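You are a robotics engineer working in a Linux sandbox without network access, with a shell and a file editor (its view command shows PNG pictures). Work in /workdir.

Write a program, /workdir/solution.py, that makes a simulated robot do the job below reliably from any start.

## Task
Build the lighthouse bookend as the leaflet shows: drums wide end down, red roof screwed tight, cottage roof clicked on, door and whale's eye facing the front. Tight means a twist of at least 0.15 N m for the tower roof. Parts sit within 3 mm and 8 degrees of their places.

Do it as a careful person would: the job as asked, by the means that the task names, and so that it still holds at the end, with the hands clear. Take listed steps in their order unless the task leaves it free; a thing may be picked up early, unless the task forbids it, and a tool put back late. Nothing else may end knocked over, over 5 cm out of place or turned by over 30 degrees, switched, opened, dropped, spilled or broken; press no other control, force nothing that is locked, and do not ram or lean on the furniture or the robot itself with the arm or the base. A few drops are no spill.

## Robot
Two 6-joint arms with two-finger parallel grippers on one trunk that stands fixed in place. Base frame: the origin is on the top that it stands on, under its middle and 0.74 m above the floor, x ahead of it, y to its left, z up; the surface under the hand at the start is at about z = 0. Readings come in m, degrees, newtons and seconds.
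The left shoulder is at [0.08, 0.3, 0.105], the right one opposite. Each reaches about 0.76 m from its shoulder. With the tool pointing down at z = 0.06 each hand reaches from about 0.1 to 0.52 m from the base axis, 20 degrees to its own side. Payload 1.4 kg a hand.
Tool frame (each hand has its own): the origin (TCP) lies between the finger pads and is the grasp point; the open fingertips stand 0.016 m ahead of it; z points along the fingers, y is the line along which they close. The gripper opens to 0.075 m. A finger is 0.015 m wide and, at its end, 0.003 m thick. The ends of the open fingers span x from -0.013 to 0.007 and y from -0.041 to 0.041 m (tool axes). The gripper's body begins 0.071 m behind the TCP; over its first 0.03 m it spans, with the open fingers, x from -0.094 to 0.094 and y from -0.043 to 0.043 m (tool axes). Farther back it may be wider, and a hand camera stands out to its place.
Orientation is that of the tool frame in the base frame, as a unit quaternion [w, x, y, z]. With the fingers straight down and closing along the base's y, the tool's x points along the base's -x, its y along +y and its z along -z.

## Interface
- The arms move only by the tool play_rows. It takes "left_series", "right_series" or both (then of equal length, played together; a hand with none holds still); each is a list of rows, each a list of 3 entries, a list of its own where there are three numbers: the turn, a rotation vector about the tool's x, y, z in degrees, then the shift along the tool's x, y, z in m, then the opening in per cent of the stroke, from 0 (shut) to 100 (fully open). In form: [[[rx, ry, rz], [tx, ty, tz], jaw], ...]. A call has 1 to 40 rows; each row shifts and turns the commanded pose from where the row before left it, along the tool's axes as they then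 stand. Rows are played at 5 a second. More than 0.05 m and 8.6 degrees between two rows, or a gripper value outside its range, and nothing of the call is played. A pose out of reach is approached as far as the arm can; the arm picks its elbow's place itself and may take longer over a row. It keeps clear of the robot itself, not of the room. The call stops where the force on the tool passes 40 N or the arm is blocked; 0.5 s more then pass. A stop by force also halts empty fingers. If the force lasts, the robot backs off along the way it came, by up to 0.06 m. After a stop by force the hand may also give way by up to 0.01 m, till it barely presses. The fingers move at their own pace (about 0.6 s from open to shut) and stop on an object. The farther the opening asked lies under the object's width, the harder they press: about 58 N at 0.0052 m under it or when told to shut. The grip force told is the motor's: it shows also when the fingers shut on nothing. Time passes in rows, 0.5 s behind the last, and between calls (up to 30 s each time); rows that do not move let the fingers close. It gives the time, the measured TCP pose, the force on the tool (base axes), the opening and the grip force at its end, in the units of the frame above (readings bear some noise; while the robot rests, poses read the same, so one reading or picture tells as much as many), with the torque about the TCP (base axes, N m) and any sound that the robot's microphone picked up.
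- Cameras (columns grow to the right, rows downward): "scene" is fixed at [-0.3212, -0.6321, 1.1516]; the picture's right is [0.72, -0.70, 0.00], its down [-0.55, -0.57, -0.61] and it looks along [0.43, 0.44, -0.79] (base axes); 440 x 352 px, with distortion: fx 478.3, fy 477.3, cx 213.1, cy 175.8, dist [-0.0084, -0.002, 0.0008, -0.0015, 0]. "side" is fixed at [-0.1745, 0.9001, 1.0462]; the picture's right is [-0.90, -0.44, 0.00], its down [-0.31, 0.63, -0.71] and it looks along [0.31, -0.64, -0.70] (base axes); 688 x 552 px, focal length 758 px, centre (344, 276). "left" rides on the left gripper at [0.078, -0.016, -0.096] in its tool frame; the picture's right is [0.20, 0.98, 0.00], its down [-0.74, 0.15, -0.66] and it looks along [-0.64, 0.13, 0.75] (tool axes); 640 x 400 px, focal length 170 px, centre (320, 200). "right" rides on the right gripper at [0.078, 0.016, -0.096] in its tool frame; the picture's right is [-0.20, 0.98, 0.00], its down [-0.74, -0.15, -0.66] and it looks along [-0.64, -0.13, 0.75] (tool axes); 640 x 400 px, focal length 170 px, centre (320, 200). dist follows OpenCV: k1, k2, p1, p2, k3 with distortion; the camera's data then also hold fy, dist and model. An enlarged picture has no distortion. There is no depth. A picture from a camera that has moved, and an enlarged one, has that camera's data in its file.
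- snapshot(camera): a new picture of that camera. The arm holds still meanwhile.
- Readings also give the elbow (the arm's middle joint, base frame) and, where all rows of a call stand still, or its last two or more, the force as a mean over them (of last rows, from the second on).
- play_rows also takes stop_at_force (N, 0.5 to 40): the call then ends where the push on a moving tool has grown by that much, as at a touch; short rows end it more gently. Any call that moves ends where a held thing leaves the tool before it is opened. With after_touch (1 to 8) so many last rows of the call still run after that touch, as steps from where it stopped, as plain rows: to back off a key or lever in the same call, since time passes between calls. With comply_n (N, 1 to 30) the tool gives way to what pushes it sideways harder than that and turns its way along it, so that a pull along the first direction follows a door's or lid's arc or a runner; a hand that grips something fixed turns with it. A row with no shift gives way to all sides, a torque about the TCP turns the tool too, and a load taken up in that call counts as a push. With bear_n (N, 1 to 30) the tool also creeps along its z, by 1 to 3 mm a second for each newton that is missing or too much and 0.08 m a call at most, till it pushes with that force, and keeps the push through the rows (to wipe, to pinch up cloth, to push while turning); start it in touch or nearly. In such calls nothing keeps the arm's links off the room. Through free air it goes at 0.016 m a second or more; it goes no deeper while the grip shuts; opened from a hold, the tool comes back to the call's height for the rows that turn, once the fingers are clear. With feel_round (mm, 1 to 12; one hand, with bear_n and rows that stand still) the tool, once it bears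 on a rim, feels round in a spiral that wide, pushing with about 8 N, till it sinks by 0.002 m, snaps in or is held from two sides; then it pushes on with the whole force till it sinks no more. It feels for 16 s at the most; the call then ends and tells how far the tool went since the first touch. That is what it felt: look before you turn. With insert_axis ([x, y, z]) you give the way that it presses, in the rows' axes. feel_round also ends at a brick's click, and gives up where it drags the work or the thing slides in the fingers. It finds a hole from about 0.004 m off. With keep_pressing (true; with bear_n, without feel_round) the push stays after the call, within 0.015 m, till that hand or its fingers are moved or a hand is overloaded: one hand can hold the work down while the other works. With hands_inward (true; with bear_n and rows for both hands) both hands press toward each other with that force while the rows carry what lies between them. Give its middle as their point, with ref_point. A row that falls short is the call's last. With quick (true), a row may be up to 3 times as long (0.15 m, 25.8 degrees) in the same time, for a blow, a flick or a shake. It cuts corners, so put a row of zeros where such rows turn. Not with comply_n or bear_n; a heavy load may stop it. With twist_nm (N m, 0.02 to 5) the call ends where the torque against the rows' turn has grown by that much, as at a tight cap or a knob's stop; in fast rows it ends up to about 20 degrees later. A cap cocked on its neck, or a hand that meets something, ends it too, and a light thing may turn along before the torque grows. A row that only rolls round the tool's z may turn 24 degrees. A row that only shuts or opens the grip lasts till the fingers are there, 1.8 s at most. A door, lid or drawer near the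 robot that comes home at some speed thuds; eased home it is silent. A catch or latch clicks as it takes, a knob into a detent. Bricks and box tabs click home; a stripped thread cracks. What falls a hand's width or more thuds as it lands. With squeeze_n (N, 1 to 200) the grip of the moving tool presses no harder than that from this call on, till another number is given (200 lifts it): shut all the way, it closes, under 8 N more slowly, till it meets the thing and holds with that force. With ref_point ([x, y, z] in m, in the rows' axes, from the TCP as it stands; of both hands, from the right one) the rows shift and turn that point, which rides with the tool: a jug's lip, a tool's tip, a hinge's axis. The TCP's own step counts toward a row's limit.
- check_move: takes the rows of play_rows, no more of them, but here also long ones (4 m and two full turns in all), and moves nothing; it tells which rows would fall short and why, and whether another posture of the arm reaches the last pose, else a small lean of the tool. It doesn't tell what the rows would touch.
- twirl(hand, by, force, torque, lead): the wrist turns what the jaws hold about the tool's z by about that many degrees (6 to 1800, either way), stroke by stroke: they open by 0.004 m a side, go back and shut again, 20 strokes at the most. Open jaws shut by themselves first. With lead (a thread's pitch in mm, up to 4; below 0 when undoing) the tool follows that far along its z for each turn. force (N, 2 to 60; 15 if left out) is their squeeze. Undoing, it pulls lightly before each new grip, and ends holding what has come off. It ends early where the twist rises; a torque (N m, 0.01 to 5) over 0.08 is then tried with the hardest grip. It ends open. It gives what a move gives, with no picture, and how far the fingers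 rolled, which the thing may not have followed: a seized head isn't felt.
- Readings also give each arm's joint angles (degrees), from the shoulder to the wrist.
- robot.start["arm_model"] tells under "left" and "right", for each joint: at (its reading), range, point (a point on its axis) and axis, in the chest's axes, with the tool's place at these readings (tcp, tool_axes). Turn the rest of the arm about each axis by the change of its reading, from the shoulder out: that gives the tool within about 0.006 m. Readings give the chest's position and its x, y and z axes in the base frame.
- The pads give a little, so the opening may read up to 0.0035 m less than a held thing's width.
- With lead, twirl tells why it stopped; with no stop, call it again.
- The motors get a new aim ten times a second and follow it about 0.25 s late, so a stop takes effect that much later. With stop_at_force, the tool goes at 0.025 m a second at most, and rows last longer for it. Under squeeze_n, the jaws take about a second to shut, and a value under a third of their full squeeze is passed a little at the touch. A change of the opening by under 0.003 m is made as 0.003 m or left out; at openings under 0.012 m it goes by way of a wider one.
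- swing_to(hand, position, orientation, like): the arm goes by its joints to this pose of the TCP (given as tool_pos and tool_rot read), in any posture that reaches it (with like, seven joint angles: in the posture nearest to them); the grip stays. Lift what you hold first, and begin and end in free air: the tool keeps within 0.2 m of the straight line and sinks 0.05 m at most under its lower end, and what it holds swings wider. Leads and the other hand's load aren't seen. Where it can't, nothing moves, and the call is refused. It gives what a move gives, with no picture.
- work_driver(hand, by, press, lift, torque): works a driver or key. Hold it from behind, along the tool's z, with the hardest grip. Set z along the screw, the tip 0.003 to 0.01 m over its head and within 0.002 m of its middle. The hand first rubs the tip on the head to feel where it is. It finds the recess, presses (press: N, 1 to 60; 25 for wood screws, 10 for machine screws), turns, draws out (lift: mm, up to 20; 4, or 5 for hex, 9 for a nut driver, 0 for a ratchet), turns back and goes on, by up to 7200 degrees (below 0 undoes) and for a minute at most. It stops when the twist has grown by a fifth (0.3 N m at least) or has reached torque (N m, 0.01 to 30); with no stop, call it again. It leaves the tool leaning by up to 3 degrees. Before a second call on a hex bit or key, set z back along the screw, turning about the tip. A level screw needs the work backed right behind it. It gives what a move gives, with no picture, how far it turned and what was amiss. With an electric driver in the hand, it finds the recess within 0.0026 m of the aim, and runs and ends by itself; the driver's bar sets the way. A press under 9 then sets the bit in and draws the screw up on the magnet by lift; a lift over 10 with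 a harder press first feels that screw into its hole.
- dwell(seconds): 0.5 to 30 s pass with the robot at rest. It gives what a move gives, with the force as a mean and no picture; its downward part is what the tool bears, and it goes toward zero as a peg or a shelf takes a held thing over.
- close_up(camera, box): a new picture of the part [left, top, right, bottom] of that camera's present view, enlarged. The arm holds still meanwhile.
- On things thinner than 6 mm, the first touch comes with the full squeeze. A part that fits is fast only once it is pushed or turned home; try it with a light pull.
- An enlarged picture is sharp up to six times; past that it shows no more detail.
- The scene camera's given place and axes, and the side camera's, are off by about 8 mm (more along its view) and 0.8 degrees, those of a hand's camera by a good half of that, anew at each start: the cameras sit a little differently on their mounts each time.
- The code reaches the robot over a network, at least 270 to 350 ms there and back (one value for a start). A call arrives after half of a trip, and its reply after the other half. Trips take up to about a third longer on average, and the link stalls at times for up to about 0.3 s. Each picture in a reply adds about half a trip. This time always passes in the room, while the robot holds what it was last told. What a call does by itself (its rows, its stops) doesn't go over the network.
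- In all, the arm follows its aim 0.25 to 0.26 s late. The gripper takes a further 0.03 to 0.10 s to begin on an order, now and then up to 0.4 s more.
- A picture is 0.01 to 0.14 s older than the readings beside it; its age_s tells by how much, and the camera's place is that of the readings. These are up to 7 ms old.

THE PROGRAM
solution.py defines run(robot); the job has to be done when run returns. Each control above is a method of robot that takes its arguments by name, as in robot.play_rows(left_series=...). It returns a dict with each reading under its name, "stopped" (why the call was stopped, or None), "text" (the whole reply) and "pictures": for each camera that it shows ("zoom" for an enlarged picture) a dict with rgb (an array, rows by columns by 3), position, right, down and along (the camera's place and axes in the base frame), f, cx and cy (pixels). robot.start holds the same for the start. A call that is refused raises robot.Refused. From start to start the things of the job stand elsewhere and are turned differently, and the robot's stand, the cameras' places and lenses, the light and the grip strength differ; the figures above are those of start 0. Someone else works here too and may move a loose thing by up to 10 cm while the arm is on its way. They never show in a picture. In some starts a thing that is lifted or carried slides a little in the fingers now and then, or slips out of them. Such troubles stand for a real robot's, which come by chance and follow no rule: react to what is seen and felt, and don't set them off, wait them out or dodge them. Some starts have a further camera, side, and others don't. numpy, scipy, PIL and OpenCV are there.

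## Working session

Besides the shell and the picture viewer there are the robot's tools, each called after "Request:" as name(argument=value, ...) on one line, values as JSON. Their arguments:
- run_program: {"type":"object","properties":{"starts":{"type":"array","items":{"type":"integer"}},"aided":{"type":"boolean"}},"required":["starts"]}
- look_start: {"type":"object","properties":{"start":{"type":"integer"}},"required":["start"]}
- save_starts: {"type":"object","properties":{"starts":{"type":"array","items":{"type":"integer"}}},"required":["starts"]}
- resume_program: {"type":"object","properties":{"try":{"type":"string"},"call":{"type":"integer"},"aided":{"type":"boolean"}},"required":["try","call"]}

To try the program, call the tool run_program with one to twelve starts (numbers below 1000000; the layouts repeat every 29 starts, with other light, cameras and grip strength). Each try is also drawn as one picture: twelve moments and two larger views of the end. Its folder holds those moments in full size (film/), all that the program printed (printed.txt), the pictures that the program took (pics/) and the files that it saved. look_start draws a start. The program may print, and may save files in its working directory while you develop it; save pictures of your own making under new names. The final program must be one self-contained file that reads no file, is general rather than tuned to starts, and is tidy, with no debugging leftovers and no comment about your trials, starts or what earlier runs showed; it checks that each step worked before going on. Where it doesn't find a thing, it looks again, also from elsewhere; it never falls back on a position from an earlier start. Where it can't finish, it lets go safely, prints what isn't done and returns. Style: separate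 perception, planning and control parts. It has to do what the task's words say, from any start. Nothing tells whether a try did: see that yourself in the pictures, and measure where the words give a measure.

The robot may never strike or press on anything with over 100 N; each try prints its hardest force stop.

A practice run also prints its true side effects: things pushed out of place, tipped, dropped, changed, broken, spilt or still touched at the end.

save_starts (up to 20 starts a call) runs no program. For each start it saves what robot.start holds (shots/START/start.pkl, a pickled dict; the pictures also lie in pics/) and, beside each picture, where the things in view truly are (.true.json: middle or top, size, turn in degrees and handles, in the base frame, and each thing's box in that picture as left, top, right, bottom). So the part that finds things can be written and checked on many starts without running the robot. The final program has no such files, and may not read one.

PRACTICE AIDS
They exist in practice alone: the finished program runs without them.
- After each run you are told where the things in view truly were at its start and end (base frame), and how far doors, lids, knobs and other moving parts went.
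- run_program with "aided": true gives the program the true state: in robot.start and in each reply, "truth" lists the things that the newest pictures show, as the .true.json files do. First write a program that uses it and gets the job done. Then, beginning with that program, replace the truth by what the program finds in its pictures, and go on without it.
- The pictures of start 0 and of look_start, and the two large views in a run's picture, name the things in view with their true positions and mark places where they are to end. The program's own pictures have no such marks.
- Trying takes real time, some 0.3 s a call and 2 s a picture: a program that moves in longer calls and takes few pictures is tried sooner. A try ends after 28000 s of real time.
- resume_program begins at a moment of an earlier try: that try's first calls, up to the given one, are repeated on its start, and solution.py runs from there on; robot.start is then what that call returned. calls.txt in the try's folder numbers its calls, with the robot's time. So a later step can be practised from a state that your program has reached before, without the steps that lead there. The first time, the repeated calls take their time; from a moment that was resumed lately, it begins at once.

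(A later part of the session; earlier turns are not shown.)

```bash
cd /workdir && cat src/scene.py src/calib.py src/shapes.py
```

```text
from calib import *
from log import *  # DEV
from scipy.ndimage import binary_fill_holes, binary_opening, distance_transform_edt

CELL = 0.005
GROUND = np.stack(np.meshgrid(np.arange(-0.02, 0.7, CELL), np.arange(-0.66, 0.86, CELL), indexing='ij'), -1)


def spread(*sigmas):
    return np.diag(np.square(sigmas))


def at_height(xy, z):
    return np.concatenate([xy, np.broadcast_to(z, xy.shape[:-1])[..., None]], -1)


def best_fit(fits):
    return max(fits, key=lambda fit: fit.quality, default=Fit(np.eye(4)))


def merit_of(fit):
    """How much a sighting is worth: near ones count for more, and ones that tell which way round the part is."""
    return fit.quality - 0.6 * np.linalg.norm(fit.T[:3, 3]) - 0.3 * (not fit.sure)


def polish(fit_from, starts, shift, turn, enough=0.85):
    """The best fit from these starts and, failing a good one, from poses round the best."""
    best = Fit(starts[0]) if starts else Fit(np.eye(4))
    for T in starts:
        if best.quality < enough:
            best = best_fit([best, fit_from(T)])
    centre = best.T
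    for k, angle in enumerate(np.array([0, 4, 2, 6, 1, 5, 3, 7]) * np.pi / 4):
        if shift and 0.25 < best.quality < enough:
            moved = centre @ upright(shift * np.cos(angle), shift * np.sin(angle), 0, turn * (k % 3 - 1))
            best = best_fit([best, fit_from(moved)])
    return best


def door_side(T, picture, others):
    """The cottage's pose or that pose turned half round, whichever has the door where the picture shows it.

    Gives None where the picture shows neither long wall well enough to tell."""
    facing = T if inv(T)[1, 3] < 0 else T @ pose(rot_z(np.pi))
    marks = apply(facing, [(x, -0.016, z) for x in (-0.013, -0.002, 0.002, 0.013) for z in (0.013, 0.017)])
    uv = picture.project(marks)
    shown = picture.inside(uv) & (cast_all(others, unit(marks))[0] > np.linalg.norm(marks, axis=1))
    if shown.sum() < 4 or unit(marks.mean(0)) @ facing[:3, 1] < 0.17:
        return None
    white = picture.likeness(uv[shown], MAT['white']).mean()
    return facing if white < 0.3 else facing @ pose(rot_z(np.pi)) if white > 0.6 else None


class View:
    """What one hand's camera shows while the arm rests: the whole picture, and close-ups on demand."""

    def __init__(self, robot, hand, gap, scene):
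        self.robot, self.hand, self.scene = robot, hand, scene
        self.fingers, self.base = finger_shape(round(gap / MM)), None
        data = robot.snapshot(camera=hand)['pictures'][hand]
        if hand not in scene.tints:
            scene.tints[hand] = table_tint(data['rgb'][:240, :, :3].astype(np.float32))
        self.wide = self.picture(data)
        axes = Rotation.from_matrix(np.array([data['right'], data['down'], data['along']]).T).as_matrix()
        self.q = ik(hand, pose(axes, data['position']) @ inv(camera_mount(hand)))
        record(self, gap)  # DEV

    def picture(self, data):
        return Picture(data['rgb'][..., :3], data['f'], [data['cx'] - 0.5, data['cy'] - 0.5], self.scene.tints[self.hand])

    @property
    def camera(self):
        return self.scene.calibration.camera(self.hand, self.q)

    @property
    def tool(self):
        """The tool's pose in the camera."""
        return inv(self.scene.calibration.mount(self.hand))

    def shows(self, T, point, border=6):
        seen = apply(T, point)
        return bool(seen[2] > 0.03 and self.wide.inside(self.wide.project(seen), border))

    def zoom(self, seen, margin):
        """A close-up of these points (in the camera's axes) with a margin in metres round them."""
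        uv = np.clip(self.wide.project(seen), 0, self.wide.size)
        span = np.ptp(uv, axis=0) + 2 * margin * self.wide.f / max(np.median(seen[:, 2]), 0.05)
        size = np.rint(self.wide.size * np.clip((span / self.wide.size).max(), 1 / 6, 1))
        self.last = self.wide  # DEV
        if size[0] > 0.75 * self.wide.size[0]:
            return self.wide
        corner = np.clip(np.rint((uv.min(0) + uv.max(0) - size) / 2), 0, self.wide.size - size)
        box = [int(v) for v in (*corner, *(corner + size))]
        picture = self.picture(self.robot.close_up(camera=self.hand, box=box)['pictures']['zoom'])
        self.last = picture  # DEV
        return picture

    def own(self, but=()):
        """The fingers and what they hold, posed in the camera."""
        part, grasp = self.scene.held.get(self.hand, (None, None))
        return [(self.fingers, self.tool)] + ([(part.shape, self.tool @ grasp)] if part and part not in but else [])

    def others(self, but=(), near=None):
        """The fingers and the known things, posed in the camera; with `near`, only parts that lie close to that place."""
        back, things = inv(self.camera), self.own(but)
        for part, T in self.scene.poses.items():
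            if part not in but and (near is None or part is BASE or np.linalg.norm(T[:2, 3] - near[:2]) < 0.1):
                things.append((part.shape, back @ T))
        return things


class Ground:
    """Which cells of the table top were seen bare, and which showed something that is no part of the kit."""

    def __init__(self):
        self.votes = np.zeros((3, *GROUND.shape[:2]))

    def see(self, view):
        seen = apply(inv(view.camera), at_height(GROUND, 0.004))
        uv, far = view.wide.project(seen), np.linalg.norm(seen, axis=2)
        shown = view.wide.open_at(uv, view.wide.cover(view.others(), grow=3)) & (seen[..., 2] > 0.03)
        table, tray = (view.wide.likeness(uv[shown], MAT[name]) for name in ('table', 'tray'))
        self.votes[:, shown] += np.array([table, tray, 1 - np.maximum(table, tray)]) * (0.2 / far[shown]) ** 5

    def share(self, *kinds):
        return self.votes[list(kinds)].sum(0) / (self.votes.sum(0) + 1e-4)

    def heights(self):
        """A guess at the height of the other things: narrow ones are rims, wide ones rise like the leaflet."""
        taken = self.share(2) > 0.55
        depth = CELL * distance_transform_edt(binary_fill_holes(binary_opening(taken, iterations=4)) | taken)
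        return np.where(taken | (depth > 0), np.clip(2.0 * (depth - 0.012) * (GROUND[..., 0] > 0.12), 0.012, 0.27), 0.0)

    def room(self):
        """For each cell, how far the bare, level ground reaches round it, and its height."""
        table, tray = (CELL * distance_transform_edt(self.share(kind) > 0.5) for kind in (0, 1))
        return np.maximum(table, tray), np.where(tray > table, TRAY_FLOOR, 0.0)


class Scene:
    """What is known of the table top, and the ways of finding it out."""

    def __init__(self):
        self.calibration = Calibration()
        self.ground = Ground()
        self.tints = {}
        self.poses = {}
        self.merit = {}
        self.sightings = {}
        self.unsure = set()
        self.calibrated = set()
        self.held = {}
        self.seated = []

    def set_base(self, T):
        self.poses[BASE] = T
        for part in self.seated:
            self.poses[part] = T @ part.seat

    def calibrate_fingers(self, view):
        """Finds where the camera sits on the hand from the fingers in its picture."""
        picture = view.zoom(apply(view.tool, [[0.006, -0.05, 0.016], [0.006, 0.05, 0.016], [0.006, 0, -0.035]]), 0.012)
        ahead = np.array([0, 0, 1.0])
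        poses = [pose(None, ahead * d) @ view.tool for d in (-0.01, -0.005, 0, 0.005, 0.01)]
        fit = best_fit(fit_shape(view.fingers, view.tool, spread(*[0.004] * 3, *[0.006] * 3), [picture], 0.005, start=T)
                       for T in search(view.fingers, poses, picture, 0.016, ahead)[:3])
        return fit.found > 0.6 and self.calibration.see_fingers(view.hand, fit)

    def candidates(self, part, view, cover):
        """Places on the table at which the picture has the part's colour with bare ground round it, best first."""
        picture, back, level = view.wide, inv(view.camera), 0.003 + (DECK if part is BASE else part.height / 2)
        places = at_height(GROUND[::1 + (part is BASE), ::1 + (part is BASE)].reshape(-1, 2), level)
        seen = apply(back, places)
        uv = picture.project(seen)
        keep = picture.open_at(uv, cover) & (seen[:, 2] > 0.03) & (np.linalg.norm(seen, axis=1) < 0.75)
        places = places[keep][picture.likeness(uv[keep], *part.colours) > 0.5]
        away = places - view.camera[:3, 3]
        circle = at_height(np.array([(np.cos(a), np.sin(a)) for a in np.arange(12) * np.pi / 6]), 0.0)
        inner, outer = {BASE: (0.035, 0.14), WHALE: (0.01, 0.05)}.get(part, (0.5 * part.radius, 1.3 * part.radius + 0.003))
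        lean = at_height(away[:, :2] / -away[:, 2:] * min(part.height, 0.03) / 2, 0.0)
        stretch = (at_height(unit(away[:, :2]), 0.0) @ circle.T)[..., None] * lean[:, None]
        shares = []
        for ring, materials in ((places[:, None] + inner * circle, part.colours),
                                (places[:, None] + outer * circle + stretch, [MAT['table'], MAT['tray']])):
            uv = picture.project(apply(back, ring))
            shares.append(np.where(picture.open_at(uv, cover), picture.likeness(uv, *materials), 0.45).mean(1))
        score, found = shares[0] ** 2 * (0.2 + 0.8 * shares[1]), []
        while len(found) < 3 and len(score) and score.max() > 0.3:
            found.append(places[score.argmax()])
            score[np.linalg.norm(places - found[-1], axis=1) < 1.2 * part.radius] = 0
        return found

    def fit_base(self, view, poses, reach, detail):
        """The best fit of the base, with what is built on it, within `reach` of these poses (in the camera)."""
        shape, rodless = built_shape(tuple(self.seated)), built_shape(tuple(self.seated), rod=False)
        others, doubt = view.others(but=[BASE, *self.seated]), self.calibration.doubt(view.hand, view.q)
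        if reach > 0.02:
            poses = search(shape, poses, view.wide, reach, inv(view.camera)[:3, 2], view.own())[:3]
        pictures = [view.zoom(apply(T, BASE.shape.points), 0.02) for T in poses[:1]]

        def fit_from(T):
            carry = adjoint(inv(T))
            covariance = carry @ doubt @ carry.T + spread(0, 0, 6 * reach, reach, reach, 0)
            rough = fit_shape(rodless, T, covariance, pictures, min(reach, 0.016), others, finish=0.003).T
            return fit_shape(shape, T, covariance, pictures + detail, 0.003, others, start=rough)

        return polish(fit_from, poses, 0.009, 0.0, 0.78)

    def find_base(self, view, detail=()):
        """Looks for the base near its last place and, failing that, all over the picture. `detail` are close-ups."""
        back, calibration = inv(view.camera), self.calibration
        fit = Fit(np.eye(4))
        if BASE in self.poses:
            for reach in (0.008, 0.04):
                if fit.quality < 0.7:
                    fit = best_fit([fit, self.fit_base(view, [back @ self.poses[BASE]], reach, list(detail))])
        if fit.quality < 0.7:
            for place in self.candidates(BASE, view, view.wide.cover(view.own()))[:2]:
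                poses = [back @ upright(*place[:2], 0, yaw) for yaw in np.arange(30) * np.pi / 15]
                fit = best_fit([fit, self.fit_base(view, poses, 0.07, [])])
        world = view.camera @ fit.T
        view.basefit = fit  # DEV
        if fit.quality < 0.62 or fit.count < 80 or world[2, 2] < 0.98 or abs(world[2, 3]) > 0.06:
            return None
        if BASE not in self.poses or not calibration.see_base(view.hand, view.q, fit):
            if fit.quality < 0.72:
                return None
            log('  base put anew', BASE in self.poses and mm(inv(self.poses[BASE]) @ world))  # DEV
            calibration.put_base(world)
            calibration.see_base(view.hand, view.q, fit)
        self.calibrated.add(view.hand)
        view.base = fit.T
        self.set_base(calibration.base())
        for part in self.sightings:
            self.poses[part] = self.place_of(part)
        return fit

    def fit_part(self, part, view, place, reach, yaws=None):
        """Fits a part that stands upright within `reach` of a place."""
        back, others = inv(view.camera), view.others(but=[part], near=place)
        if yaws is None or not part.turns:
            yaws = np.arange(24 // part.turns if part.turns else 1) * np.pi / 12
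        poses = [back @ upright(*place, a) for a in yaws]
        picture = view.zoom(apply(poses[0], part.shape.points), reach + 0.005 * bool(part.turns))
        covariance = spread(0.03, 0.03, 0.3 if part.turns else 0.001, 0.02, 0.02, 0.015)

        def fit_from(T):
            fit = fit_shape(part.shape, T, covariance, [picture], 0.005, others)
            world = view.camera @ fit.T
            standing = abs(world[2, 3] - place[2]) < 0.007 + 0.04 * view.camera[2, 3] and world[2, 2] > 0.98
            return fit if standing else Fit(T)

        shapes = [part.shape, WHALE_IN_STAND] if part is WHALE else [part.shape]
        starts = [T for shape in shapes for T in search(shape, poses, picture, reach, back[:3, 2], others)[:3]]
        near = np.linalg.norm(poses[0][:3, 3]) < 0.25
        fit = polish(fit_from, starts, 0.005 * near, 0.12 * bool(part.turns))
        if part is COTTAGE and fit.quality:
            turned = door_side(fit.T, picture, others)
            fit = fit_shape(part.shape, fit.T if turned is None else turned, covariance, [picture], 0.001, others)
            fit.sure = turned is not None
        keep('look ' + part.name, picture, [(part.shape, fit.T), (view.fingers, view.tool)]) if near else 0  # DEV
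        return fit

    def note(self, part, view, fit):
        """Takes a sighting as the part's place, in the old one's stead."""
        T, world = fit.T, view.camera @ fit.T
        if part in self.poses and (part.turns == 2 or not fit.sure):
            change = inv(self.poses[part]) @ world
            T = T @ pose(rot_z(np.pi)) if change[0, 0] < 0 else T
            fit.sure |= part not in self.unsure and np.linalg.norm(change[:2, 3]) < 0.03 and abs(change[0, 0]) > 0.95
        self.unsure = self.unsure - {part} if fit.sure else self.unsure | {part}
        self.sightings[part], self.merit[part] = (view.hand, view.q, T), merit_of(fit)
        self.poses[part] = self.place_of(part)

    def offer(self, part, view, fit):
        """Notes a sighting unless a better one is known for that part or for that spot."""
        place = (view.camera @ fit.T)[:2, 3]
        rivals = [other for other in self.sightings if other is not part and np.linalg.norm(self.poses[other][:2, 3] - place) < 0.02]
        if fit.quality >= 0.5 and all(self.merit.get(other, -1) < merit_of(fit) for other in [part, *rivals]):
            for other in rivals:
                self.forget(other)
            self.note(part, view, fit)

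    def place_of(self, part):
        """Where a sighting puts the part. From afar its size tells the distance less well than the table's plane."""
        hand, q, T = self.sightings[part]
        camera = self.calibration.camera(hand, q)
        eye, middle = camera[:3, 3], apply(camera @ T, part.middle)
        if np.linalg.norm(T[:3, 3]) > 0.25:
            middle = eye + (middle - eye) * (eye[2] - 0.004 - part.middle[2]) / (eye[2] - middle[2])
        return upright(*(middle - part.middle), yaw_of(camera @ T) if part.turns else 0.0)

    def forget(self, part):
        for record in (self.poses, self.merit, self.sightings):
            record.pop(part, None)

    def find_again(self, part, view, reach):
        """Looks closely for a part where it was last seen. Tells whether it is there."""
        P = self.poses[part]
        fit = self.fit_part(part, view, P[:3, 3], reach, yaw_of(P) + np.array([0, -0.25, 0.25]))
        if fit.quality < 0.75 and part.turns:
            fit = best_fit([fit, self.fit_part(part, view, P[:3, 3], reach)])
        log('  look', part.name, fit.quality, fit.sure, mm(inv(P) @ view.camera @ fit.T), tru(part.name))  # DEV
        if fit.quality > 0.6:
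            self.note(part, view, fit)
        return fit.quality > 0.6

    def fit_near(self, part, view, T):
        """Fits a part that lies about at T in the camera, in any way. Gives the fit and the close-up."""
        picture, others = view.zoom(apply(T, part.shape.points), 0.014), view.others(but=[part])
        covariance = spread(0.08, 0.08, 0.08 if part.turns else 0.001, 0.005, 0.005, 0.005)

        def fit_from(start):
            return fit_shape(part.shape, T, covariance, [picture], 0.004, others, start=start)

        fit = fit_from(T)
        if fit.quality < 0.75:
            poses = [T @ pose(None, part.middle) @ pose(rot(T[:3, :3].T @ view.tool[:3, 1] * angle)) @ pose(None, -part.middle)
                     for angle in (0, -0.2, 0.2, -0.4, 0.4)]
            fit = polish(fit_from, [fit.T, *search(part.shape, poses, picture, 0.012, unit(T[:3, 3]), others)[:3]], 0.003, 0.0, 0.75)
        keep('near ' + part.name, picture, [(part.shape, fit.T), (view.fingers, view.tool)])  # DEV
        log('  near', part.name, fit.quality, fit.colour, mm(inv(T) @ fit.T))  # DEV
        return fit, picture

    def off_seat(self, part, view):
        """How far a part that should be on its seat is off it, or None where this view doesn't show it there."""
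        if view.base is None:
            self.find_base(view)
        if view.base is None or not view.shows(view.base @ part.seat, part.middle):
            log('  SEAT not shown', part.name, view.basefit.quality)  # DEV
            return None
        seat = view.base @ part.seat
        fit, picture = self.fit_near(part, view, seat)
        turned = door_side(fit.T, picture, view.others(but=[part])) if part is COTTAGE else None
        log('  SEAT', part.name, view.basefit.quality, fit.quality, mm(inv(seat) @ fit.T), tru(part.name))  # DEV
        return inv(seat) @ (fit.T if turned is None else turned) if fit.quality > 0.55 else None

    def see_held(self, view):
        """Measures how the part lies in the fingers. Gives the close-up, or None where it doesn't show the part."""
        part, grasp = self.held[view.hand]
        fit, picture = self.fit_near(part, view, view.tool @ grasp)
        if fit.quality < 0.5:
            return None
        self.held[view.hand] = (part, inv(view.tool) @ fit.T)
        return picture

    def find_parts(self, view, parts):
        """Looks for these parts all over the picture."""
        cover = view.wide.cover(view.others(but=PARTS))
        for part in parts:
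            for place in self.candidates(part, view, cover):
                far = np.linalg.norm(place - view.camera[:3, 3])
                taken = [other for other, T in self.poses.items()
                         if np.linalg.norm(T[:2, 3] - place[:2]) < 0.02 and self.merit.get(other, 0) > 0.45]
                if not taken and self.merit.get(part, -1) < min(0.45, 0.75 - 0.6 * far):
                    reach = 0.03 if part is WHALE else 0.015
                    self.offer(part, view, self.fit_part(part, view, np.array([*place[:2], 0.004]), reach))
from vis import *

HANDS = ('left', 'right')


def adjoint(T):
    """Carries a small motion (turn, shift) from the frame T into the frame that T is given in."""
    R, p = T[:3, :3], T[:3, 3]
    return np.block([[R, np.zeros((3, 3))], [np.cross(p, R.T).T, R]])


def upright(x, y, z, yaw):
    return pose(rot_z(yaw), [x, y, z])


def yaw_of(T):
    return float(np.arctan2(T[1, 0], T[0, 0]))


class Calibration:
    """A Kalman filter over each arm's joint offsets and camera mount, and the place of the base."""

    OWN = {'left': slice(0, 12), 'right': slice(12, 24)}
    SLACK = np.diag(np.square([0.006] * 3 + [0.0025] * 3))

    def __init__(self):
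        self.state = np.zeros(27)
        self.covariance = np.diag(np.square(np.tile([0.025, 0.02, 0.025, 0.04, 0.035, 0.04] + [0.006] * 3 + [0.005] * 3, 2)
                                            .tolist() + [1.0] * 3))

    def offsets(self, hand):
        return self.state[self.OWN[hand]][:6]

    def mount(self, hand, state=None):
        return nudge(camera_mount(hand), (self.state if state is None else state)[self.OWN[hand]][6:])

    def camera(self, hand, q, state=None):
        state = self.state if state is None else state
        return fk(hand, q + state[self.OWN[hand]][:6]) @ self.mount(hand, state)

    def base(self, state=None):
        x, y, yaw = (self.state if state is None else state)[24:]
        return upright(x, y, 0.0, yaw)

    def put_base(self, T, spread=0.1):
        self.state[24:] = T[0, 3], T[1, 3], yaw_of(T)
        self.covariance[24:], self.covariance[:, 24:] = 0.0, 0.0
        self.loosen_base(spread)

    def loosen_base(self, spread):
        self.covariance[24:, 24:] += np.diag(np.square([spread, spread, 8 * spread]))

    def slope(self, predict, state):
        here = inv(predict(state))
        return np.array([twist(here @ predict(state + 1e-5 * e)) / 1e-5 for e in np.eye(27)]).T

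    def doubt(self, hand, q):
        """Covariance of the camera's pose, in its own axes."""
        H = self.slope(lambda state: self.camera(hand, q, state), self.state)
        return H @ self.covariance @ H.T + self.SLACK

    def absorb(self, predict, fit, slack):
        """Takes in one fitted pose, unless it is at odds with the rest. Tells whether it did."""
        carry = adjoint(inv(fit.T))
        noise = np.linalg.inv(fit.information / 4 + np.eye(6)) + carry @ slack @ carry.T
        state = self.state
        for _ in range(3):
            H = self.slope(predict, state)
            surprise = twist(inv(predict(state)) @ fit.T) + H @ (state - self.state)
            weight = np.linalg.inv(H @ self.covariance @ H.T + noise)
            gain = self.covariance @ H.T @ weight
            state = self.state + gain @ surprise
        if surprise @ weight @ surprise > 40:
            return False
        self.state, self.covariance = state, self.covariance - gain @ H @ self.covariance
        self.covariance = (self.covariance + self.covariance.T) / 2
        return True

    def see_base(self, hand, q, fit):
        return self.absorb(lambda state: inv(self.camera(hand, q, state)) @ self.base(state), fit, self.SLACK)

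    def see_fingers(self, hand, fit):
        return self.absorb(lambda state: inv(self.mount(hand, state)), fit, np.diag(np.square([0.002] * 3 + [0.0007] * 3)))
from solid import *

MM = 0.001
FRONT = np.array([0.0, -1.0, 0.0])

# The base's own frame: x along it with the upright at -x, the front at -y, the origin under its middle.
DECK, ROD_TOP = 0.024, 0.166
ROD, SLOT, PEGS = np.array([-0.022, 0.018]), np.array([0.040, -0.038]), np.array([0.066, 0.026])
TRAY_FLOOR = 0.006


def base_shape(rod=True):
    arc = [(side * (30 + 30 * np.cos(a)), 100.4 + 30 * np.sin(a)) for side in (-1, 1) for a in np.linspace(0, np.pi / 2, 7)]
    return Shape([
        box((-0.0965, 0.112), (-0.06, 0.06), (0.0064, DECK), 'sea'),
        box((-0.1116, 0.1116), (-0.0596, 0.0596), (0.0018, 0.0064), 'plain'),
        slab(np.array(arc + [(-60, 6.4), (60, 6.4)]) * MM, 0, (-0.112, -0.0965), 'wood'),
        *[lathe([(0.004, DECK), (0.004, ROD_TOP - 0.003), (0.002, ROD_TOP - 0.0005)], 'plain', ROD, 20)] * rod,
        box(SLOT[0] + [-0.0122, 0.0122], SLOT[1] + [-0.0062, 0.0062], (DECK, DECK + 5e-5), 'plain', decal=UP),
        *[lathe([(0.003, DECK), (0.003, DECK + 0.0113)], 'wood', PEGS + [dx, 0], 20) for dx in (-0.012, 0.012)]])


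def ring_shape(material, foot, top, height, bevel=0.0006):
    profile = [(foot - bevel, 0), (foot, bevel), (top, height - bevel), (top - bevel, height)]
    return Shape([lathe(profile, material, sides=40),
                  lathe([(0.0043, height), (0.0043, height + 5e-5)], 'plain', sides=20, decal=UP)])


def tower_roof_shape():
    return Shape([lathe([(0.0165, 0), (0.0166, 0.0104)], 'red', sides=40),
                  lathe([(0.0166, 0.0104), (0.0021, 0.0255)], 'red', sides=40),
                  lathe([(0.0033, 0.0255), (0.0033, 0.0275), (0.002, 0.0307), (0.0005, 0.0316)], 'plain', sides=16)])


def cottage_shape():
    wall = (-0.01605, -0.016)
    return Shape([box((-0.022, 0.022), (-0.016, 0.016), (0, 0.0258), 'white'),
                  lathe([(0.003, 0.0258), (0.003, 0.0323)], 'wood', sides=20),
                  box((-0.005, 0.005), wall, (0.0004, 0.0188), 'green', decal=FRONT),
                  *[box((side * 0.009, side * 0.0171), wall, (0.0107, 0.0198), 'navy', decal=FRONT) for side in (-1, 1)]])


def cottage_roof_shape():
    return Shape([box((-0.025, 0.025), (-0.0191, 0.0191), (0, 0.0085), 'teal'),
                  slab([(-0.0191, 0.0085), (0.0191, 0.0085), (0, 0.0218)], 0, (-0.025, 0.025), 'teal')])


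def whale_shape():
    """Origin under the middle of the tenon, tail towards +x, painted side towards -y."""
    body = [(-27.4, 12), (-28.1, 16.9), (-27.4, 22.8), (-24.8, 28.1), (-19.2, 33.1), (-12.8, 35.9), (-5.9, 36.5), (1, 35.8),
            (6.9, 32.9), (11.1, 29.5), (15.6, 22.3), (16.5, 12)]
    stem = [(12.6, 12), (19.8, 12), (26.9, 30.4), (21.6, 30.4), (15.6, 22.3)]
    fluke = [(21.6, 30.4), (26.9, 30.4), (32.9, 37.8), (15.7, 37.8)]
    belly = [(-27.4, 12), (-27.4, 14.5), (-20, 16.6), (-10, 17.2), (0, 15.8), (8.4, 12)]
    eye = [(-16.3 + 2.45 * np.cos(a), 25.9 + 2.45 * np.sin(a)) for a in np.arange(14) * np.pi / 7]
    pieces = [np.array(piece) * MM for piece in (body, stem, fluke)]
    return Shape([*[slab(piece, 1, (-0.00605, 0.00605), 'wood') for piece in pieces],
                  *[slab(piece, 1, (-0.00609, -0.00605), 'navy', edges=False) for piece in pieces],
                  slab(np.array(belly) * MM, 1, (-0.00613, -0.00605), 'plain', edges=False),
                  slab(np.array(eye) * MM, 1, (-0.00613, -0.00605), 'plain', decal=FRONT),
                  box((-0.012, 0.012), (-0.006, 0.006), (0, 0.012), 'wood', edges=False)])


@lru_cache(maxsize=None)
def finger_shape(gap_mm):
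    """Both fingers in the tool frame. A section is z, x from, x to, the inner face's offset and the thickness."""
    sections = np.array([(16, -0.4, 5.7, 0.4, 2.4), (14.8, -5.8, 6.4, 0, 3.0), (-11.7, -29.1, 6.4, 0.8, 6.7),
                         (-50, -73.4, 6.2, 4.7, 18.8), (-64, -90, 6.2, 5.5, 20)])
    solids = []
    for side in (-1, 1):
        corners = [[(x, side * (gap_mm / 2 + inner + t), z) for x in (x0, x1) for t in (0, thick)]
                   for z, x0, x1, inner, thick in sections]
        solids += [Solid(np.vstack(corners[a:b]) * MM, 'black', edges=a < 3) for a, b in ((0, 3), (2, 4), (3, 5))]
    return Shape(solids)


class Part:
    """A piece of the kit. Its frame has z up and its origin under its middle.

    seat: its origin on the finished base; turns: how many ways round it fits (0 for any);
    widths: across and along it, where it may be pinched; tips: the height of the fingertips on it.
    """

    def __init__(self, name, shape, colours, seat, turns, widths, tips):
        self.name, self.shape, self.colours = name, shape, [MAT[c] for c in colours]
        self.seat, self.turns, self.widths, self.tips = pose(None, seat), turns, widths, tips
        self.height = shape.points[:, 2].max()
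        self.radius = np.hypot(*shape.points[:, :2].T).max()
        self.middle = np.array([0, 0, self.height / 2])

    def width(self, heading):
        """The width between the fingers of a hand with this heading, or 0 where it can't be pinched so."""
        quarters = heading / (np.pi / 2)
        if not self.turns:
            return self.widths[0]
        return self.widths[round(quarters) % 2] if abs(quarters - round(quarters)) < 0.1 else 0.0

    def symmetry(self, steps):
        """The turns that leave it as it is, in so many steps to the circle."""
        return range(0, steps, steps // self.turns if self.turns else 1)


def tower_parts():
    parts, level = [], DECK
    for name, colour, foot, top, height, bevel in [
            ('rock disc', 'grey', 28, 27, 14, 0.9), ('large red drum', 'red', 25, 22.75, 24, 0.6),
            ('large white drum', 'white', 22.75, 20.5, 24, 0.6), ('small red drum', 'red', 20.5, 18.75, 20, 0.6),
            ('small white drum', 'white', 18.75, 17, 20, 0.6), ('gallery disc', 'black', 23, 23, 11, 0.6),
            ('lantern drum', 'yellow', 13, 13, 20, 0.6)]:
        shape = ring_shape(colour, foot * MM, top * MM, height * MM, bevel * MM)
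        parts.append(Part(name, shape, [colour], [*ROD, level], 0, [(foot + top) * MM], max(2.5, height / 2 - 4) * MM))
        level += height * MM
    return parts, Part('tower roof', tower_roof_shape(), ['red'], [*ROD, level], 0, [0.033], 0.002)


BASE = Part('base', base_shape(), ['sea'], [0, 0, 0], 1, None, None)
WHALE = Part('whale', whale_shape(), ['wood', 'navy'], [*SLOT, DECK - 0.012], 1, [0.012, 0.0], 0.018)
WHALE_IN_STAND = Shape([*WHALE.shape.solids, box((-0.03, 0.03), (-0.018, 0.018), (-0.002, 0.012), 'wood')])
COTTAGE = Part('cottage', cottage_shape(), ['white'], [*PEGS, DECK], 1, [0.032, 0.044], 0.009)
COTTAGE_ROOF = Part('cottage roof', cottage_roof_shape(), ['teal'], [*PEGS, DECK + 0.026], 2, [0.038, 0.050], 0.002)
RINGS, TOWER_ROOF = tower_parts()
PARTS = [WHALE, COTTAGE, COTTAGE_ROOF, *RINGS, TOWER_ROOF]


@lru_cache(maxsize=None)
def built_shape(seated, rod=True):
    """The base with these parts on it."""
    return Shape(base_shape(rod).solids + [solid.shifted(part.seat[:3, 3]) for part in seated for solid in part.shape.solids])
```

```bash
cd /workdir && cat src/log.py src/dev.py src/resume.py lg; cat src/kin.py
```

```text
import numpy as np, cv2, time, pickle
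np.set_printoptions(precision=2,suppress=True,linewidth=220)
class L: last=0; robot=None; n=0; t=0.0; truth={}; calls=0; text=''; pics=0
def log(*a):
    with open('log.txt','a') as f: print('%4d %6.1f'%(L.calls,L.t),*[('%.2f'%x if isinstance(x,float) else x) for x in a],file=f)
def mm(T):
    from kin import twist
    d=twist(T); return '[%s deg | %s mm]'%(' '.join('%.1f'%v for v in np.degrees(d[:3])),' '.join('%.1f'%v for v in d[3:]*1e3))
def keep(name,pic,things,others=()):
    from dev import draw
    L.n+=1; cv2.imwrite('d%03d_%s.jpg'%(L.n,name.replace(' ','_')),draw(pic,things,1,others)[...,::-1],[1,88])
class Spy:
    def __init__(s,robot): s.r=robot; s.start=robot.start; s.Refused=robot.Refused; L.truth={x['name']:x for x in robot.start.get('truth',[])}
    def __getattr__(s,n):
        def f(**k):
            r=getattr(s.r,n)(**k); L.calls+=1; L.pics+=n in('snapshot','close_up'); L.t=r.get('t',L.t); L.text=r.get('text','')
            for x in r.get('truth',[]) or []: L.truth[x['name']]=x
            if r.get('heard'): log('  HEARD',r['heard'])
            return r
        return f

def record(view,gap):
    sc=view.scene
    with open('views.pkl','ab') as f: pickle.dump(dict(pic=L.pics-1,call=L.calls,hand=view.hand,gap=gap,cal=(sc.calibration.state,sc.calibration.covariance),tints=sc.tints,poses={p.name:T for p,T in sc.poses.items()},held={h:(p.name,T) for h,(p,T) in sc.held.items()},seated=[p.name for p in sc.seated],calibrated=sc.calibrated,truth=L.truth,**({'votes':sc.ground.votes.astype('f4')} if not sc.held and L.calls-L.last>25 and not setattr(L,'last',L.calls) else {})),f)
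def tru(name):
    t=L.truth.get({'base':'bookend base','whale':'toy whale','cottage':'toy cottage'}.get(name,name))
    return '' if not t else 'true %s %s'%(t['centre'],t.get('yaw'))

def extra(r):
    return {k:v for k,v in r.items() if not k.startswith(('left_','right_','chest')) and k not in('t','text','pictures','truth') and v is not None and 'joints allow' not in k and 'stop' not in k}
from plan import *
import pickle,glob,json,time
np.set_printoptions(precision=2,suppress=True,linewidth=200)
DM=np.array([57.3,57.3,57.3,1e3,1e3,1e3])
def draw(pic,things,k=1,others=(),col=(255,0,255)):
    im=cv2.resize(pic.rgb.astype('u1'),None,fx=k,fy=k,interpolation=cv2.INTER_CUBIC)
    for sh,T in things:
        X,uv,n,s=outline(sh,T,pic,others,count=500,spacing=3)
        for u in (uv+0.5)*k-0.5: cv2.circle(im,(int(round(u[0]*8)),int(round(u[1]*8))),6,col,-1,cv2.LINE_AA,3)
    return im
def sheet(ims,out,cols=3):
    h=max(i.shape[0] for i in ims); w=max(i.shape[1] for i in ims)
    W=np.zeros((h*((len(ims)+cols-1)//cols),w*cols,3),'u1')
    for i,im in enumerate(ims): W[i//cols*h:i//cols*h+im.shape[0],i%cols*w:i%cols*w+im.shape[1]]=im
    cv2.imwrite(out,W[...,::-1])
def unpack(p):
    p=dict(p); p['rgb']=cv2.imdecode(p['rgb'],1); return p
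def truth_of(s):
    return {x['name']:x for x in json.load(open(glob.glob(f'/workdir/shots/{s%29}/pics/*scene.true.json')[0]))['things']}
SURVEYS=[29,32,34,37,40,44,47,48,50,52,56]
def survey(s):
    log=pickle.load(open(f'/workdir/runs/011_start{s}/survey.pkl','rb'))
    for L in log: L['wide']=unpack(L['wide']); L['tiles']=[unpack(t) for t in L['tiles']]
    return log
NAMES={'base':'bookend base','whale':'toy whale','cottage':'toy cottage'}
def true_pose(TR,part):
    t=TR[NAMES.get(part.name,part.name)]
    T=upright(*t['centre'][:2],t['foot_top_z'][0],np.radians(t['yaw']))
    return T@pose(None,[-.0024,0,0]) if part is WHALE else T
class Replay:
    """offline stand-in for the robot's cameras"""
    n=0
    def __init__(s,L): s.L=L
    def snapshot(s,camera): return {'pictures':{camera:s.L['wide']}}
    def close_up(s,camera,box):
        Replay.n+=1; w=s.L['wide']; k=min(640/(box[2]-box[0]),max([3.0]+[t['f']/w['f'] for t in s.L['tiles']])); W,H=int((box[2]-box[0])*k),int((box[3]-box[1])*k); f=w['f']*k; cx=(w['cx']-box[0])*k; cy=(w['cy']-box[1])*k
        out=np.zeros((H,W,3),'u1')
        for t in [w]+s.L['tiles']:
            a=f/t['f']; M=np.array([[a,0,cx-.5-a*(t['cx']-.5)],[0,a,cy-.5-a*(t['cy']-.5)]])
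            g=1 if t is w else np.mean(w['rgb'][max(0,int(w['cy']-t['cy']*w['f']/t['f'])):,max(0,int(w['cx']-t['cx']*w['f']/t['f'])):][:int(400*w['f']/t['f']),:int(640*w['f']/t['f'])])/t['rgb'].mean()
            cv2.warpAffine(np.clip(t['rgb']*g,0,255).astype('u1'),M,(W,H),out,cv2.INTER_LINEAR,cv2.BORDER_TRANSPARENT)
        return {'pictures':{'zoom':dict(rgb=out,f=f,cx=cx,cy=cy)}}

def true_scene(s):
    TR=truth_of(s); sc=Scene(); sc.poses={p:true_pose(TR,p) for p in [BASE]+PARTS}; sc.calibrated=set(HANDS)
    v=sc.ground.votes; v[0]=1
    for n,t in TR.items():
        if 'tray' in n or 'leaflet' in n:
            T=upright(*t['centre'][:2],0,np.radians(t.get('yaw',0))); L=apply(inv(T),at_height(GROUND,0.0)); d=np.maximum(np.abs(L[...,0])-t['size'][0]/2,np.abs(L[...,1])-t['size'][1]/2)
            v[:,d<0]=np.array([0,0,1.])[:,None]
            if 'tray' in n: v[:,d<-.008]=np.array([0,1.,0])[:,None]
    return sc

import scene as _scene, log as _log, os
BY={p.name:p for p in [BASE]+PARTS}
def offline():
    _scene.record=lambda *a:None; _scene.log=lambda *a:None; _scene.keep=lambda *a:None
def records(run):
    run=glob.glob(f'/workdir/runs/{run}*')[0]; out=[]
    files=[f for f in sorted(glob.glob(run+'/pics/*.png'),key=lambda f:int(os.path.basename(f).split('_')[0])) if not os.path.basename(f).startswith('000')]
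    with open(run+'/views.pkl','rb') as f:
        while True:
            try: out.append(pickle.load(f))
            except EOFError: break
    for a,b in zip(out,out[1:]+[dict(pic=len(files))]): a['files']=files[a['pic']:b['pic']]
    return out
def load_pic(f):
    d=json.load(open(f[:-3]+'json')); d['rgb']=cv2.imread(f)[...,::-1]; return d
def load_view(r):
    offline(); sc=Scene(); sc.calibration.state,sc.calibration.covariance=r['cal']; sc.tints=dict(r['tints']); sc.poses={BY[n]:T for n,T in r['poses'].items()}
    sc.held={h:(BY[n],T) for h,(n,T) in r['held'].items()}; sc.seated=[BY[n] for n in r['seated']]; sc.calibrated=set(r['calibrated'])
    P=[load_pic(f) for f in r['files']]
    return View(Replay(dict(wide=P[0],tiles=sorted(P[1:],key=lambda p:p['f']))),r['hand'],r['gap'],sc),sc
def at_call(run,call):
    return load_view([r for r in records(run) if r['call']<=call][-1])
from job import *
import dev
def resume(robot,run,call):
    r=[r for r in dev.records(run) if r['call']>call][0]; job=Job(robot); sc=job.scene; BY=dev.BY
    sc.calibration.state,sc.calibration.covariance=r['cal']; sc.tints=dict(r['tints']); sc.poses={BY[n]:T for n,T in r['poses'].items()}
    sc.held={h:(BY[n],T) for h,(n,T) in r['held'].items()}; sc.seated=[BY[n] for n in r['seated']]; sc.calibrated=set(r['calibrated']); sc.set_base(sc.poses[BASE])
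    V=[x['votes'] for x in dev.records(run) if 'votes' in x and x['call']<=call+30]
    if V: sc.ground.votes=V[-1].astype(float)
    for h,a in job.arms.items():
        a.trust=0
        if h in sc.held: a.jaw=0.0
    return job
#!/bin/bash
# lg RUN [from to]
f=$(ls -d /workdir/runs/$1*)/log.txt
awk -v a=${2:-0} -v b=${3:-99999} '$1>=a && $1<=b' $f | sed -e 's/true [^t]*true/T/' -e 's/{"[a-z]* joints allow[^]]*]/{/' -e 's/  */ /g' | cut -c1-${W:-200}
import numpy as np
from scipy.spatial.transform import Rotation

UP = np.array([0.0, 0.0, 1.0])

def unit(v):
    v = np.asarray(v, float)
    return v / np.linalg.norm(v, axis=-1, keepdims=True)

def rot(vec):
    return Rotation.from_rotvec(vec).as_matrix()

def rotvec(R):
    return Rotation.from_matrix(R).as_rotvec()

def rot_z(a):
    c, s = np.cos(a), np.sin(a)
    return np.array([[c, -s, 0], [s, c, 0], [0, 0, 1.0]])

def rot_y(a):
    c, s = np.cos(a), np.sin(a)
    return np.array([[c, 0, s], [0, 1.0, 0], [-s, 0, c]])

def rot_x(a):
    c, s = np.cos(a), np.sin(a)
    return np.array([[1.0, 0, 0], [0, c, -s], [0, s, c]])

def pose(R=None, p=(0, 0, 0)):
    T = np.eye(4)
    if R is not None:
        T[:3, :3] = R
    T[:3, 3] = p
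    return T

def inv(T):
    return pose(T[:3, :3].T, -T[:3, :3].T @ T[:3, 3])

def apply(T, X):
    return np.asarray(X) @ T[:3, :3].T + T[:3, 3]

def from_quat(q):
    return Rotation.from_quat([q[1], q[2], q[3], q[0]]).as_matrix()

def to_quat(R):
    x, y, z, w = Rotation.from_matrix(R).as_quat()
    return [float(w), float(x), float(y), float(z)]

def tool_rot(heading, lean):
    """Fingers down, leaning by `lean` towards `heading`, the camera on the far side from it."""
    return rot_z(heading) @ rot_y(np.pi - lean)

# canonical joints: yaw (ccw), shoulder, elbow, pitch, wrist yaw, roll  (rad)
L1, L2, L3, L4, OFF = 0.264, np.hypot(0.245, 0.06), 0.074, 0.1663, 0.044
A2 = np.arctan2(0.06, 0.245)
ROOT = {'left': np.array([0.06, 0.3, 0.105]), 'right': np.array([0.06, -0.3, 0.105])}
TOOL0 = rot_y(np.pi / 2)

def to_canon(hand, j):
    s = -1 if hand == 'left' else 1
    return np.radians([s * j[0], j[1], j[3] - 90, j[4], -s * (j[5] - 90), s * j[6]])

def from_canon(hand, q):
    s = -1 if hand == 'left' else 1
    d = np.degrees(q)
    return [s * d[0], d[1], 0.0, d[2] + 90, d[3], 90 - s * d[4], s * d[5]]

LO = np.radians([-148, -88, -88, -88, -88, -118])
HI = np.radians([148, 118, 85, 88, 88, 118])

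def chain(hand, q):
    R = rot_z(q[0]); p1 = ROOT[hand] + R @ [0.02, 0, 0]
    R = R @ rot_y(q[1]); p2 = p1 + R @ [0, 0, L1]
    R = R @ rot_y(q[2]); p3 = p2 + R @ [0.245, 0, 0.06]
    R = R @ rot_y(q[3]); p4 = p3 + R @ [L3, 0, 0]
    R = R @ rot_z(q[4]) @ rot_x(q[5])
    return [p1, p2, p3, p4], pose(R @ TOOL0, p4 + R @ [L4, 0, -OFF])

def fk(hand, q):
    return chain(hand, q)[1]

def ik(hand, T):
    R = T[:3, :3] @ TOOL0.T
    w = T[:3, 3] - R @ [L4, 0, -OFF] - ROOT[hand]
    q0 = np.arctan2(w[1], w[0])
    M = rot_z(-q0) @ R
    q4 = np.arcsin(np.clip(M[1, 0], -1, 1))
    pitch = np.arctan2(-M[2, 0], M[0, 0])
    q5 = np.arctan2(-M[1, 2], M[1, 1])
    r = np.hypot(w[0], w[1]) - 0.02 - L3 * np.cos(pitch)
    z = w[2] + L3 * np.sin(pitch)
    c = (r * r + z * z - L1 * L1 - L2 * L2) / (2 * L1 * L2)
    if abs(c) > 1:
        return None
    bend = np.arccos(c)
    q1 = np.arctan2(r, z) - np.arctan2(L2 * np.sin(bend), L1 + L2 * np.cos(bend))
    q2 = bend - (np.pi / 2 - A2)
    return np.array([q0, q1, q2, pitch - q1 - q2, q4, q5])

def margin(q):
    return -1.0 if q is None else float(np.min(np.minimum(q - LO, HI - q)))

def camera_mount(hand):
    side = 1 if hand == 'left' else -1
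    axes = [[0.2028 * side, -0.7385, -0.643], [0.9792, 0.153 * side, 0.1331 * side], [0, -0.6566, 0.7542]]
    return pose(Rotation.from_matrix(axes).as_matrix(), [0.078, -0.016 * side, -0.0957])

def twist(T):
    return np.concatenate([rotvec(T[:3, :3]), T[:3, 3]])

def nudge(T, d):
    return T @ pose(rot(d[:3]), d[3:6])
```

Request:
run_program(starts=[0,3,11,27], aided=true)

```text
start 0: the program ran to its end; ended at 1277 s after 1050 calls; force stops 0; side effects: none; picture: runs/024_start0/film.png
truly, at the start (base frame, m): bookend base middle [0.381, -0.058, 0.083], turned 99.0 degrees; rock disc middle [0.166, 0.26, 0.007], turned 73.0 degrees; large red drum middle [0.355, 0.315, 0.018], turned -90.0 degrees; large white drum middle [0.355, 0.23, 0.018], turned -90.0 degrees; small red drum middle [0.336, 0.129, 0.016], turned 65.0 degrees; small white drum middle [0.265, 0.315, 0.016], turned -90.0 degrees; gallery disc middle [0.371, 0.453, 0.006], turned 93.0 degrees; lantern drum middle [0.445, 0.187, 0.016], turned -90.0 degrees; toy cottage middle [0.258, -0.284, 0.023], turned -101.0 degrees; toy whale middle [0.234, -0.399, 0.027], turned -101.0 degrees; tower roof middle [0.445, 0.273, 0.022], turned -90.0 degrees; cottage roof middle [0.365, -0.306, 0.017], turned -101.0 degrees; tower tray middle [0.355, 0.23, 0.006], turned -90.0 degrees; island tray middle [0.324, -0.359, 0.01], turned -101.0 degrees; lighthouse bookend leaflet middle [0.625, -0.048, 0.133], turned -91.0 degrees
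truly, at the end (base frame, m): bookend base middle [0.383, -0.059, 0.083], turned 99.0 degrees; rock disc middle [0.368, -0.083, 0.031], turned -134.0 degrees; large red drum middle [0.368, -0.083, 0.05], turned -141.0 degrees; large white drum middle [0.369, -0.083, 0.074], turned -57.0 degrees; small red drum middle [0.368, -0.084, 0.096], turned 122.0 degrees; small white drum middle [0.369, -0.084, 0.116], turned -75.0 degrees; gallery disc middle [0.369, -0.084, 0.131], turned 92.0 degrees; lantern drum middle [0.37, -0.034, 0.034], turned -92.0 degrees; toy cottage middle [0.346, 0.002, 0.041], turned 99.0 degrees; toy whale middle [0.413, -0.011, 0.031], turned 99.0 degrees; tower roof middle [0.445, 0.273, 0.022], turned -90.0 degrees; cottage roof middle [0.346, 0.002, 0.061], turned -81.0 degrees; island tray middle [0.324, -0.359, 0.01], turned -101.0 degrees; tower tray middle [0.355, 0.23, 0.006], turned -90.0 degrees
setback: the whale does not go onto its seat
setback: the large white drum does not go onto its seat
setback: the lantern drum is not on its seat
setback: the lantern drum is nowhere to be seen
setback: the lantern drum is nowhere to be seen
setback: the lantern drum is nowhere to be seen
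setback: the lantern drum is nowhere to be seen
setback: the lantern drum is nowhere to be seen
setback: the lantern drum is nowhere to be seen
Stopped: the lantern drum is nowhere to be seen
Not done: the lantern drum is not in place; the tower roof is not in place; the tower roof is not tight

start 3: the program ran to its end; ended at 320 s after 264 calls; force stops 0; side effects: none; picture: runs/024_start3/film.png
truly, at the start (base frame, m): bookend base middle [0.392, 0.256, 0.083], turned -80.0 degrees; rock disc middle [0.156, 0.269, 0.007], turned 75.0 degrees; large red drum middle [0.355, 0.615, 0.018], turned -90.0 degrees; large white drum middle [0.339, 0.52, 0.018], turned 153.0 degrees; small red drum middle [0.355, 0.445, 0.016], turned -90.0 degrees; small white drum middle [0.265, 0.615, 0.016], turned -90.0 degrees; gallery disc middle [0.236, 0.741, 0.006], turned 145.0 degrees; lantern drum middle [0.445, 0.487, 0.016], turned -90.0 degrees; toy cottage middle [0.185, -0.03, 0.023], turned -79.0 degrees; toy whale middle [0.208, -0.145, 0.027], turned -79.0 degrees; tower roof middle [0.445, 0.573, 0.022], turned -90.0 degrees; cottage roof middle [0.293, -0.009, 0.017], turned -79.0 degrees; tower tray middle [0.355, 0.53, 0.006], turned -90.0 degrees; island tray middle [0.275, -0.074, 0.01], turned -79.0 degrees
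truly, at the end (base frame, m): bookend base middle [0.392, 0.256, 0.083], turned -80.0 degrees; rock disc middle [0.156, 0.269, 0.007], turned 75.0 degrees; large red drum middle [0.355, 0.615, 0.018], turned -90.0 degrees; large white drum middle [0.339, 0.52, 0.018], turned 153.0 degrees; small red drum middle [0.355, 0.445, 0.016], turned -90.0 degrees; small white drum middle [0.265, 0.615, 0.016], turned -90.0 degrees; gallery disc middle [0.236, 0.741, 0.006], turned 145.0 degrees; lantern drum middle [0.445, 0.487, 0.016], turned -90.0 degrees; toy cottage middle [0.429, 0.196, 0.041], turned -80.0 degrees; toy whale middle [0.362, 0.208, 0.031], turned -79.0 degrees; tower roof middle [0.445, 0.573, 0.022], turned -90.0 degrees; cottage roof middle [0.429, 0.196, 0.061], turned -80.0 degrees; tower tray middle [0.355, 0.53, 0.006], turned -90.0 degrees
setback: the rock disc cannot be reached
setback: the rock disc cannot be reached
setback: the rock disc cannot be reached
setback: the rock disc cannot be reached
setback: the rock disc cannot be reached
setback: the rock disc cannot be reached
setback: the rock disc cannot be reached
Stopped: the rock disc cannot be reached
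Not done: the rock disc is not in place; the large red drum is not in place; the large white drum is not in place; the small red drum is not in place; the small white drum is not in place; the gallery disc is not in place; the lantern drum is not in place; the tower roof is not in place; the tower roof is not tight

start 11: the program ran to its end; ended at 1103 s after 796 calls; force stops 0; side effects: none; picture: runs/024_start11/film.png
truly, at the start (base frame, m): bookend base middle [0.248, 0.124, 0.083], turned -161.0 degrees; rock disc middle [0.172, 0.305, 0.007], turned -40.0 degrees; large red drum middle [0.288, 0.544, 0.018], turned -94.0 degrees; large white drum middle [0.281, 0.459, 0.018], turned -94.0 degrees; small red drum middle [0.275, 0.375, 0.016], turned -94.0 degrees; small white drum middle [0.218, 0.566, 0.016], turned -5.0 degrees; gallery disc middle [0.104, 0.502, 0.006], turned -6.0 degrees; lantern drum middle [0.368, 0.41, 0.016], turned -94.0 degrees; toy cottage middle [0.231, -0.076, 0.023], turned -93.0 degrees; toy whale middle [0.249, -0.133, 0.025], turned 26.0 degrees; tower roof middle [0.374, 0.496, 0.022], turned -94.0 degrees; cottage roof middle [0.359, -0.104, 0.017], turned -114.0 degrees; lighthouse bookend leaflet middle [0.611, 0.259, 0.133], turned -88.0 degrees; island tray middle [0.307, -0.141, 0.01], turned -93.0 degrees; tower tray middle [0.281, 0.459, 0.006], turned -94.0 degrees
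truly, at the end (base frame, m): bookend base middle [0.248, 0.124, 0.083], turned -161.0 degrees; rock disc middle [0.275, 0.114, 0.031], turned 93.0 degrees; large red drum middle [0.275, 0.114, 0.05], turned -137.0 degrees; large white drum middle [0.275, 0.114, 0.074], turned -167.0 degrees; small red drum middle [0.274, 0.114, 0.096], turned -113.0 degrees; small white drum middle [0.275, 0.114, 0.116], turned -150.0 degrees; gallery disc middle [0.275, 0.114, 0.131], turned -39.0 degrees; lantern drum middle [0.274, 0.114, 0.147], turned -140.0 degrees; toy cottage middle [0.194, 0.078, 0.041], turned -161.0 degrees; toy whale middle [0.196, 0.146, 0.031], turned -161.0 degrees; tower roof middle [0.275, 0.114, 0.172], turned -163.0 degrees; cottage roof middle [0.194, 0.078, 0.061], turned 19.0 degrees; tower tray middle [0.281, 0.459, 0.006], turned -94.0 degrees; island tray middle [0.307, -0.141, 0.01], turned -93.0 degrees
setback: the fingers do not get down beside the rock disc
setback: the fingers do not get down beside the rock disc
setback: the fingers do not get down beside the rock disc
setback: the fingers do not get down beside the rock disc
setback: the fingers do not get down beside the rock disc
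The bookend is built.

start 27: the program ran to its end; ended at 963 s after 773 calls; force stops 0; side effects: none; picture: runs/024_start27/film.png
truly, at the start (base frame, m): bookend base middle [0.253, 0.293, 0.083], turned -179.0 degrees; rock disc middle [0.207, 0.524, 0.013], turned -105.0 degrees; large red drum middle [0.314, 0.596, 0.018], turned -90.0 degrees; large white drum middle [0.313, 0.493, 0.018], turned 37.0 degrees; small red drum middle [0.314, 0.426, 0.016], turned -90.0 degrees; small white drum middle [0.224, 0.596, 0.016], turned -90.0 degrees; gallery disc middle [0.148, 0.711, 0.006], turned -87.0 degrees; lantern drum middle [0.404, 0.468, 0.016], turned -90.0 degrees; toy cottage middle [0.164, 0.045, 0.023], turned -90.0 degrees; toy whale middle [0.152, -0.028, 0.026], turned 162.0 degrees; tower roof middle [0.404, 0.554, 0.022], turned -90.0 degrees; cottage roof middle [0.274, 0.045, 0.017], turned -90.0 degrees; tower tray middle [0.314, 0.511, 0.006], turned -90.0 degrees; island tray middle [0.244, -0.015, 0.01], turned -90.0 degrees
truly, at the end (base frame, m): bookend base middle [0.253, 0.29, 0.083], turned -180.0 degrees; rock disc middle [0.275, 0.272, 0.031], turned -130.0 degrees; large red drum middle [0.275, 0.272, 0.05], turned -119.0 degrees; large white drum middle [0.275, 0.272, 0.074], turned 8.0 degrees; small red drum middle [0.275, 0.272, 0.096], turned -135.0 degrees; small white drum middle [0.275, 0.272, 0.116], turned -165.0 degrees; gallery disc middle [0.275, 0.272, 0.131], turned -161.0 degrees; lantern drum middle [0.275, 0.272, 0.147], turned -134.0 degrees; toy cottage middle [0.187, 0.263, 0.041], turned -180.0 degrees; toy whale middle [0.21, 0.327, 0.031], turned -180.0 degrees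; tower roof middle [0.275, 0.272, 0.172], turned -150.0 degrees; cottage roof middle [0.187, 0.263, 0.061], turned 1.0 degrees; tower tray middle [0.314, 0.511, 0.006], turned -90.0 degrees
The bookend is built.
```

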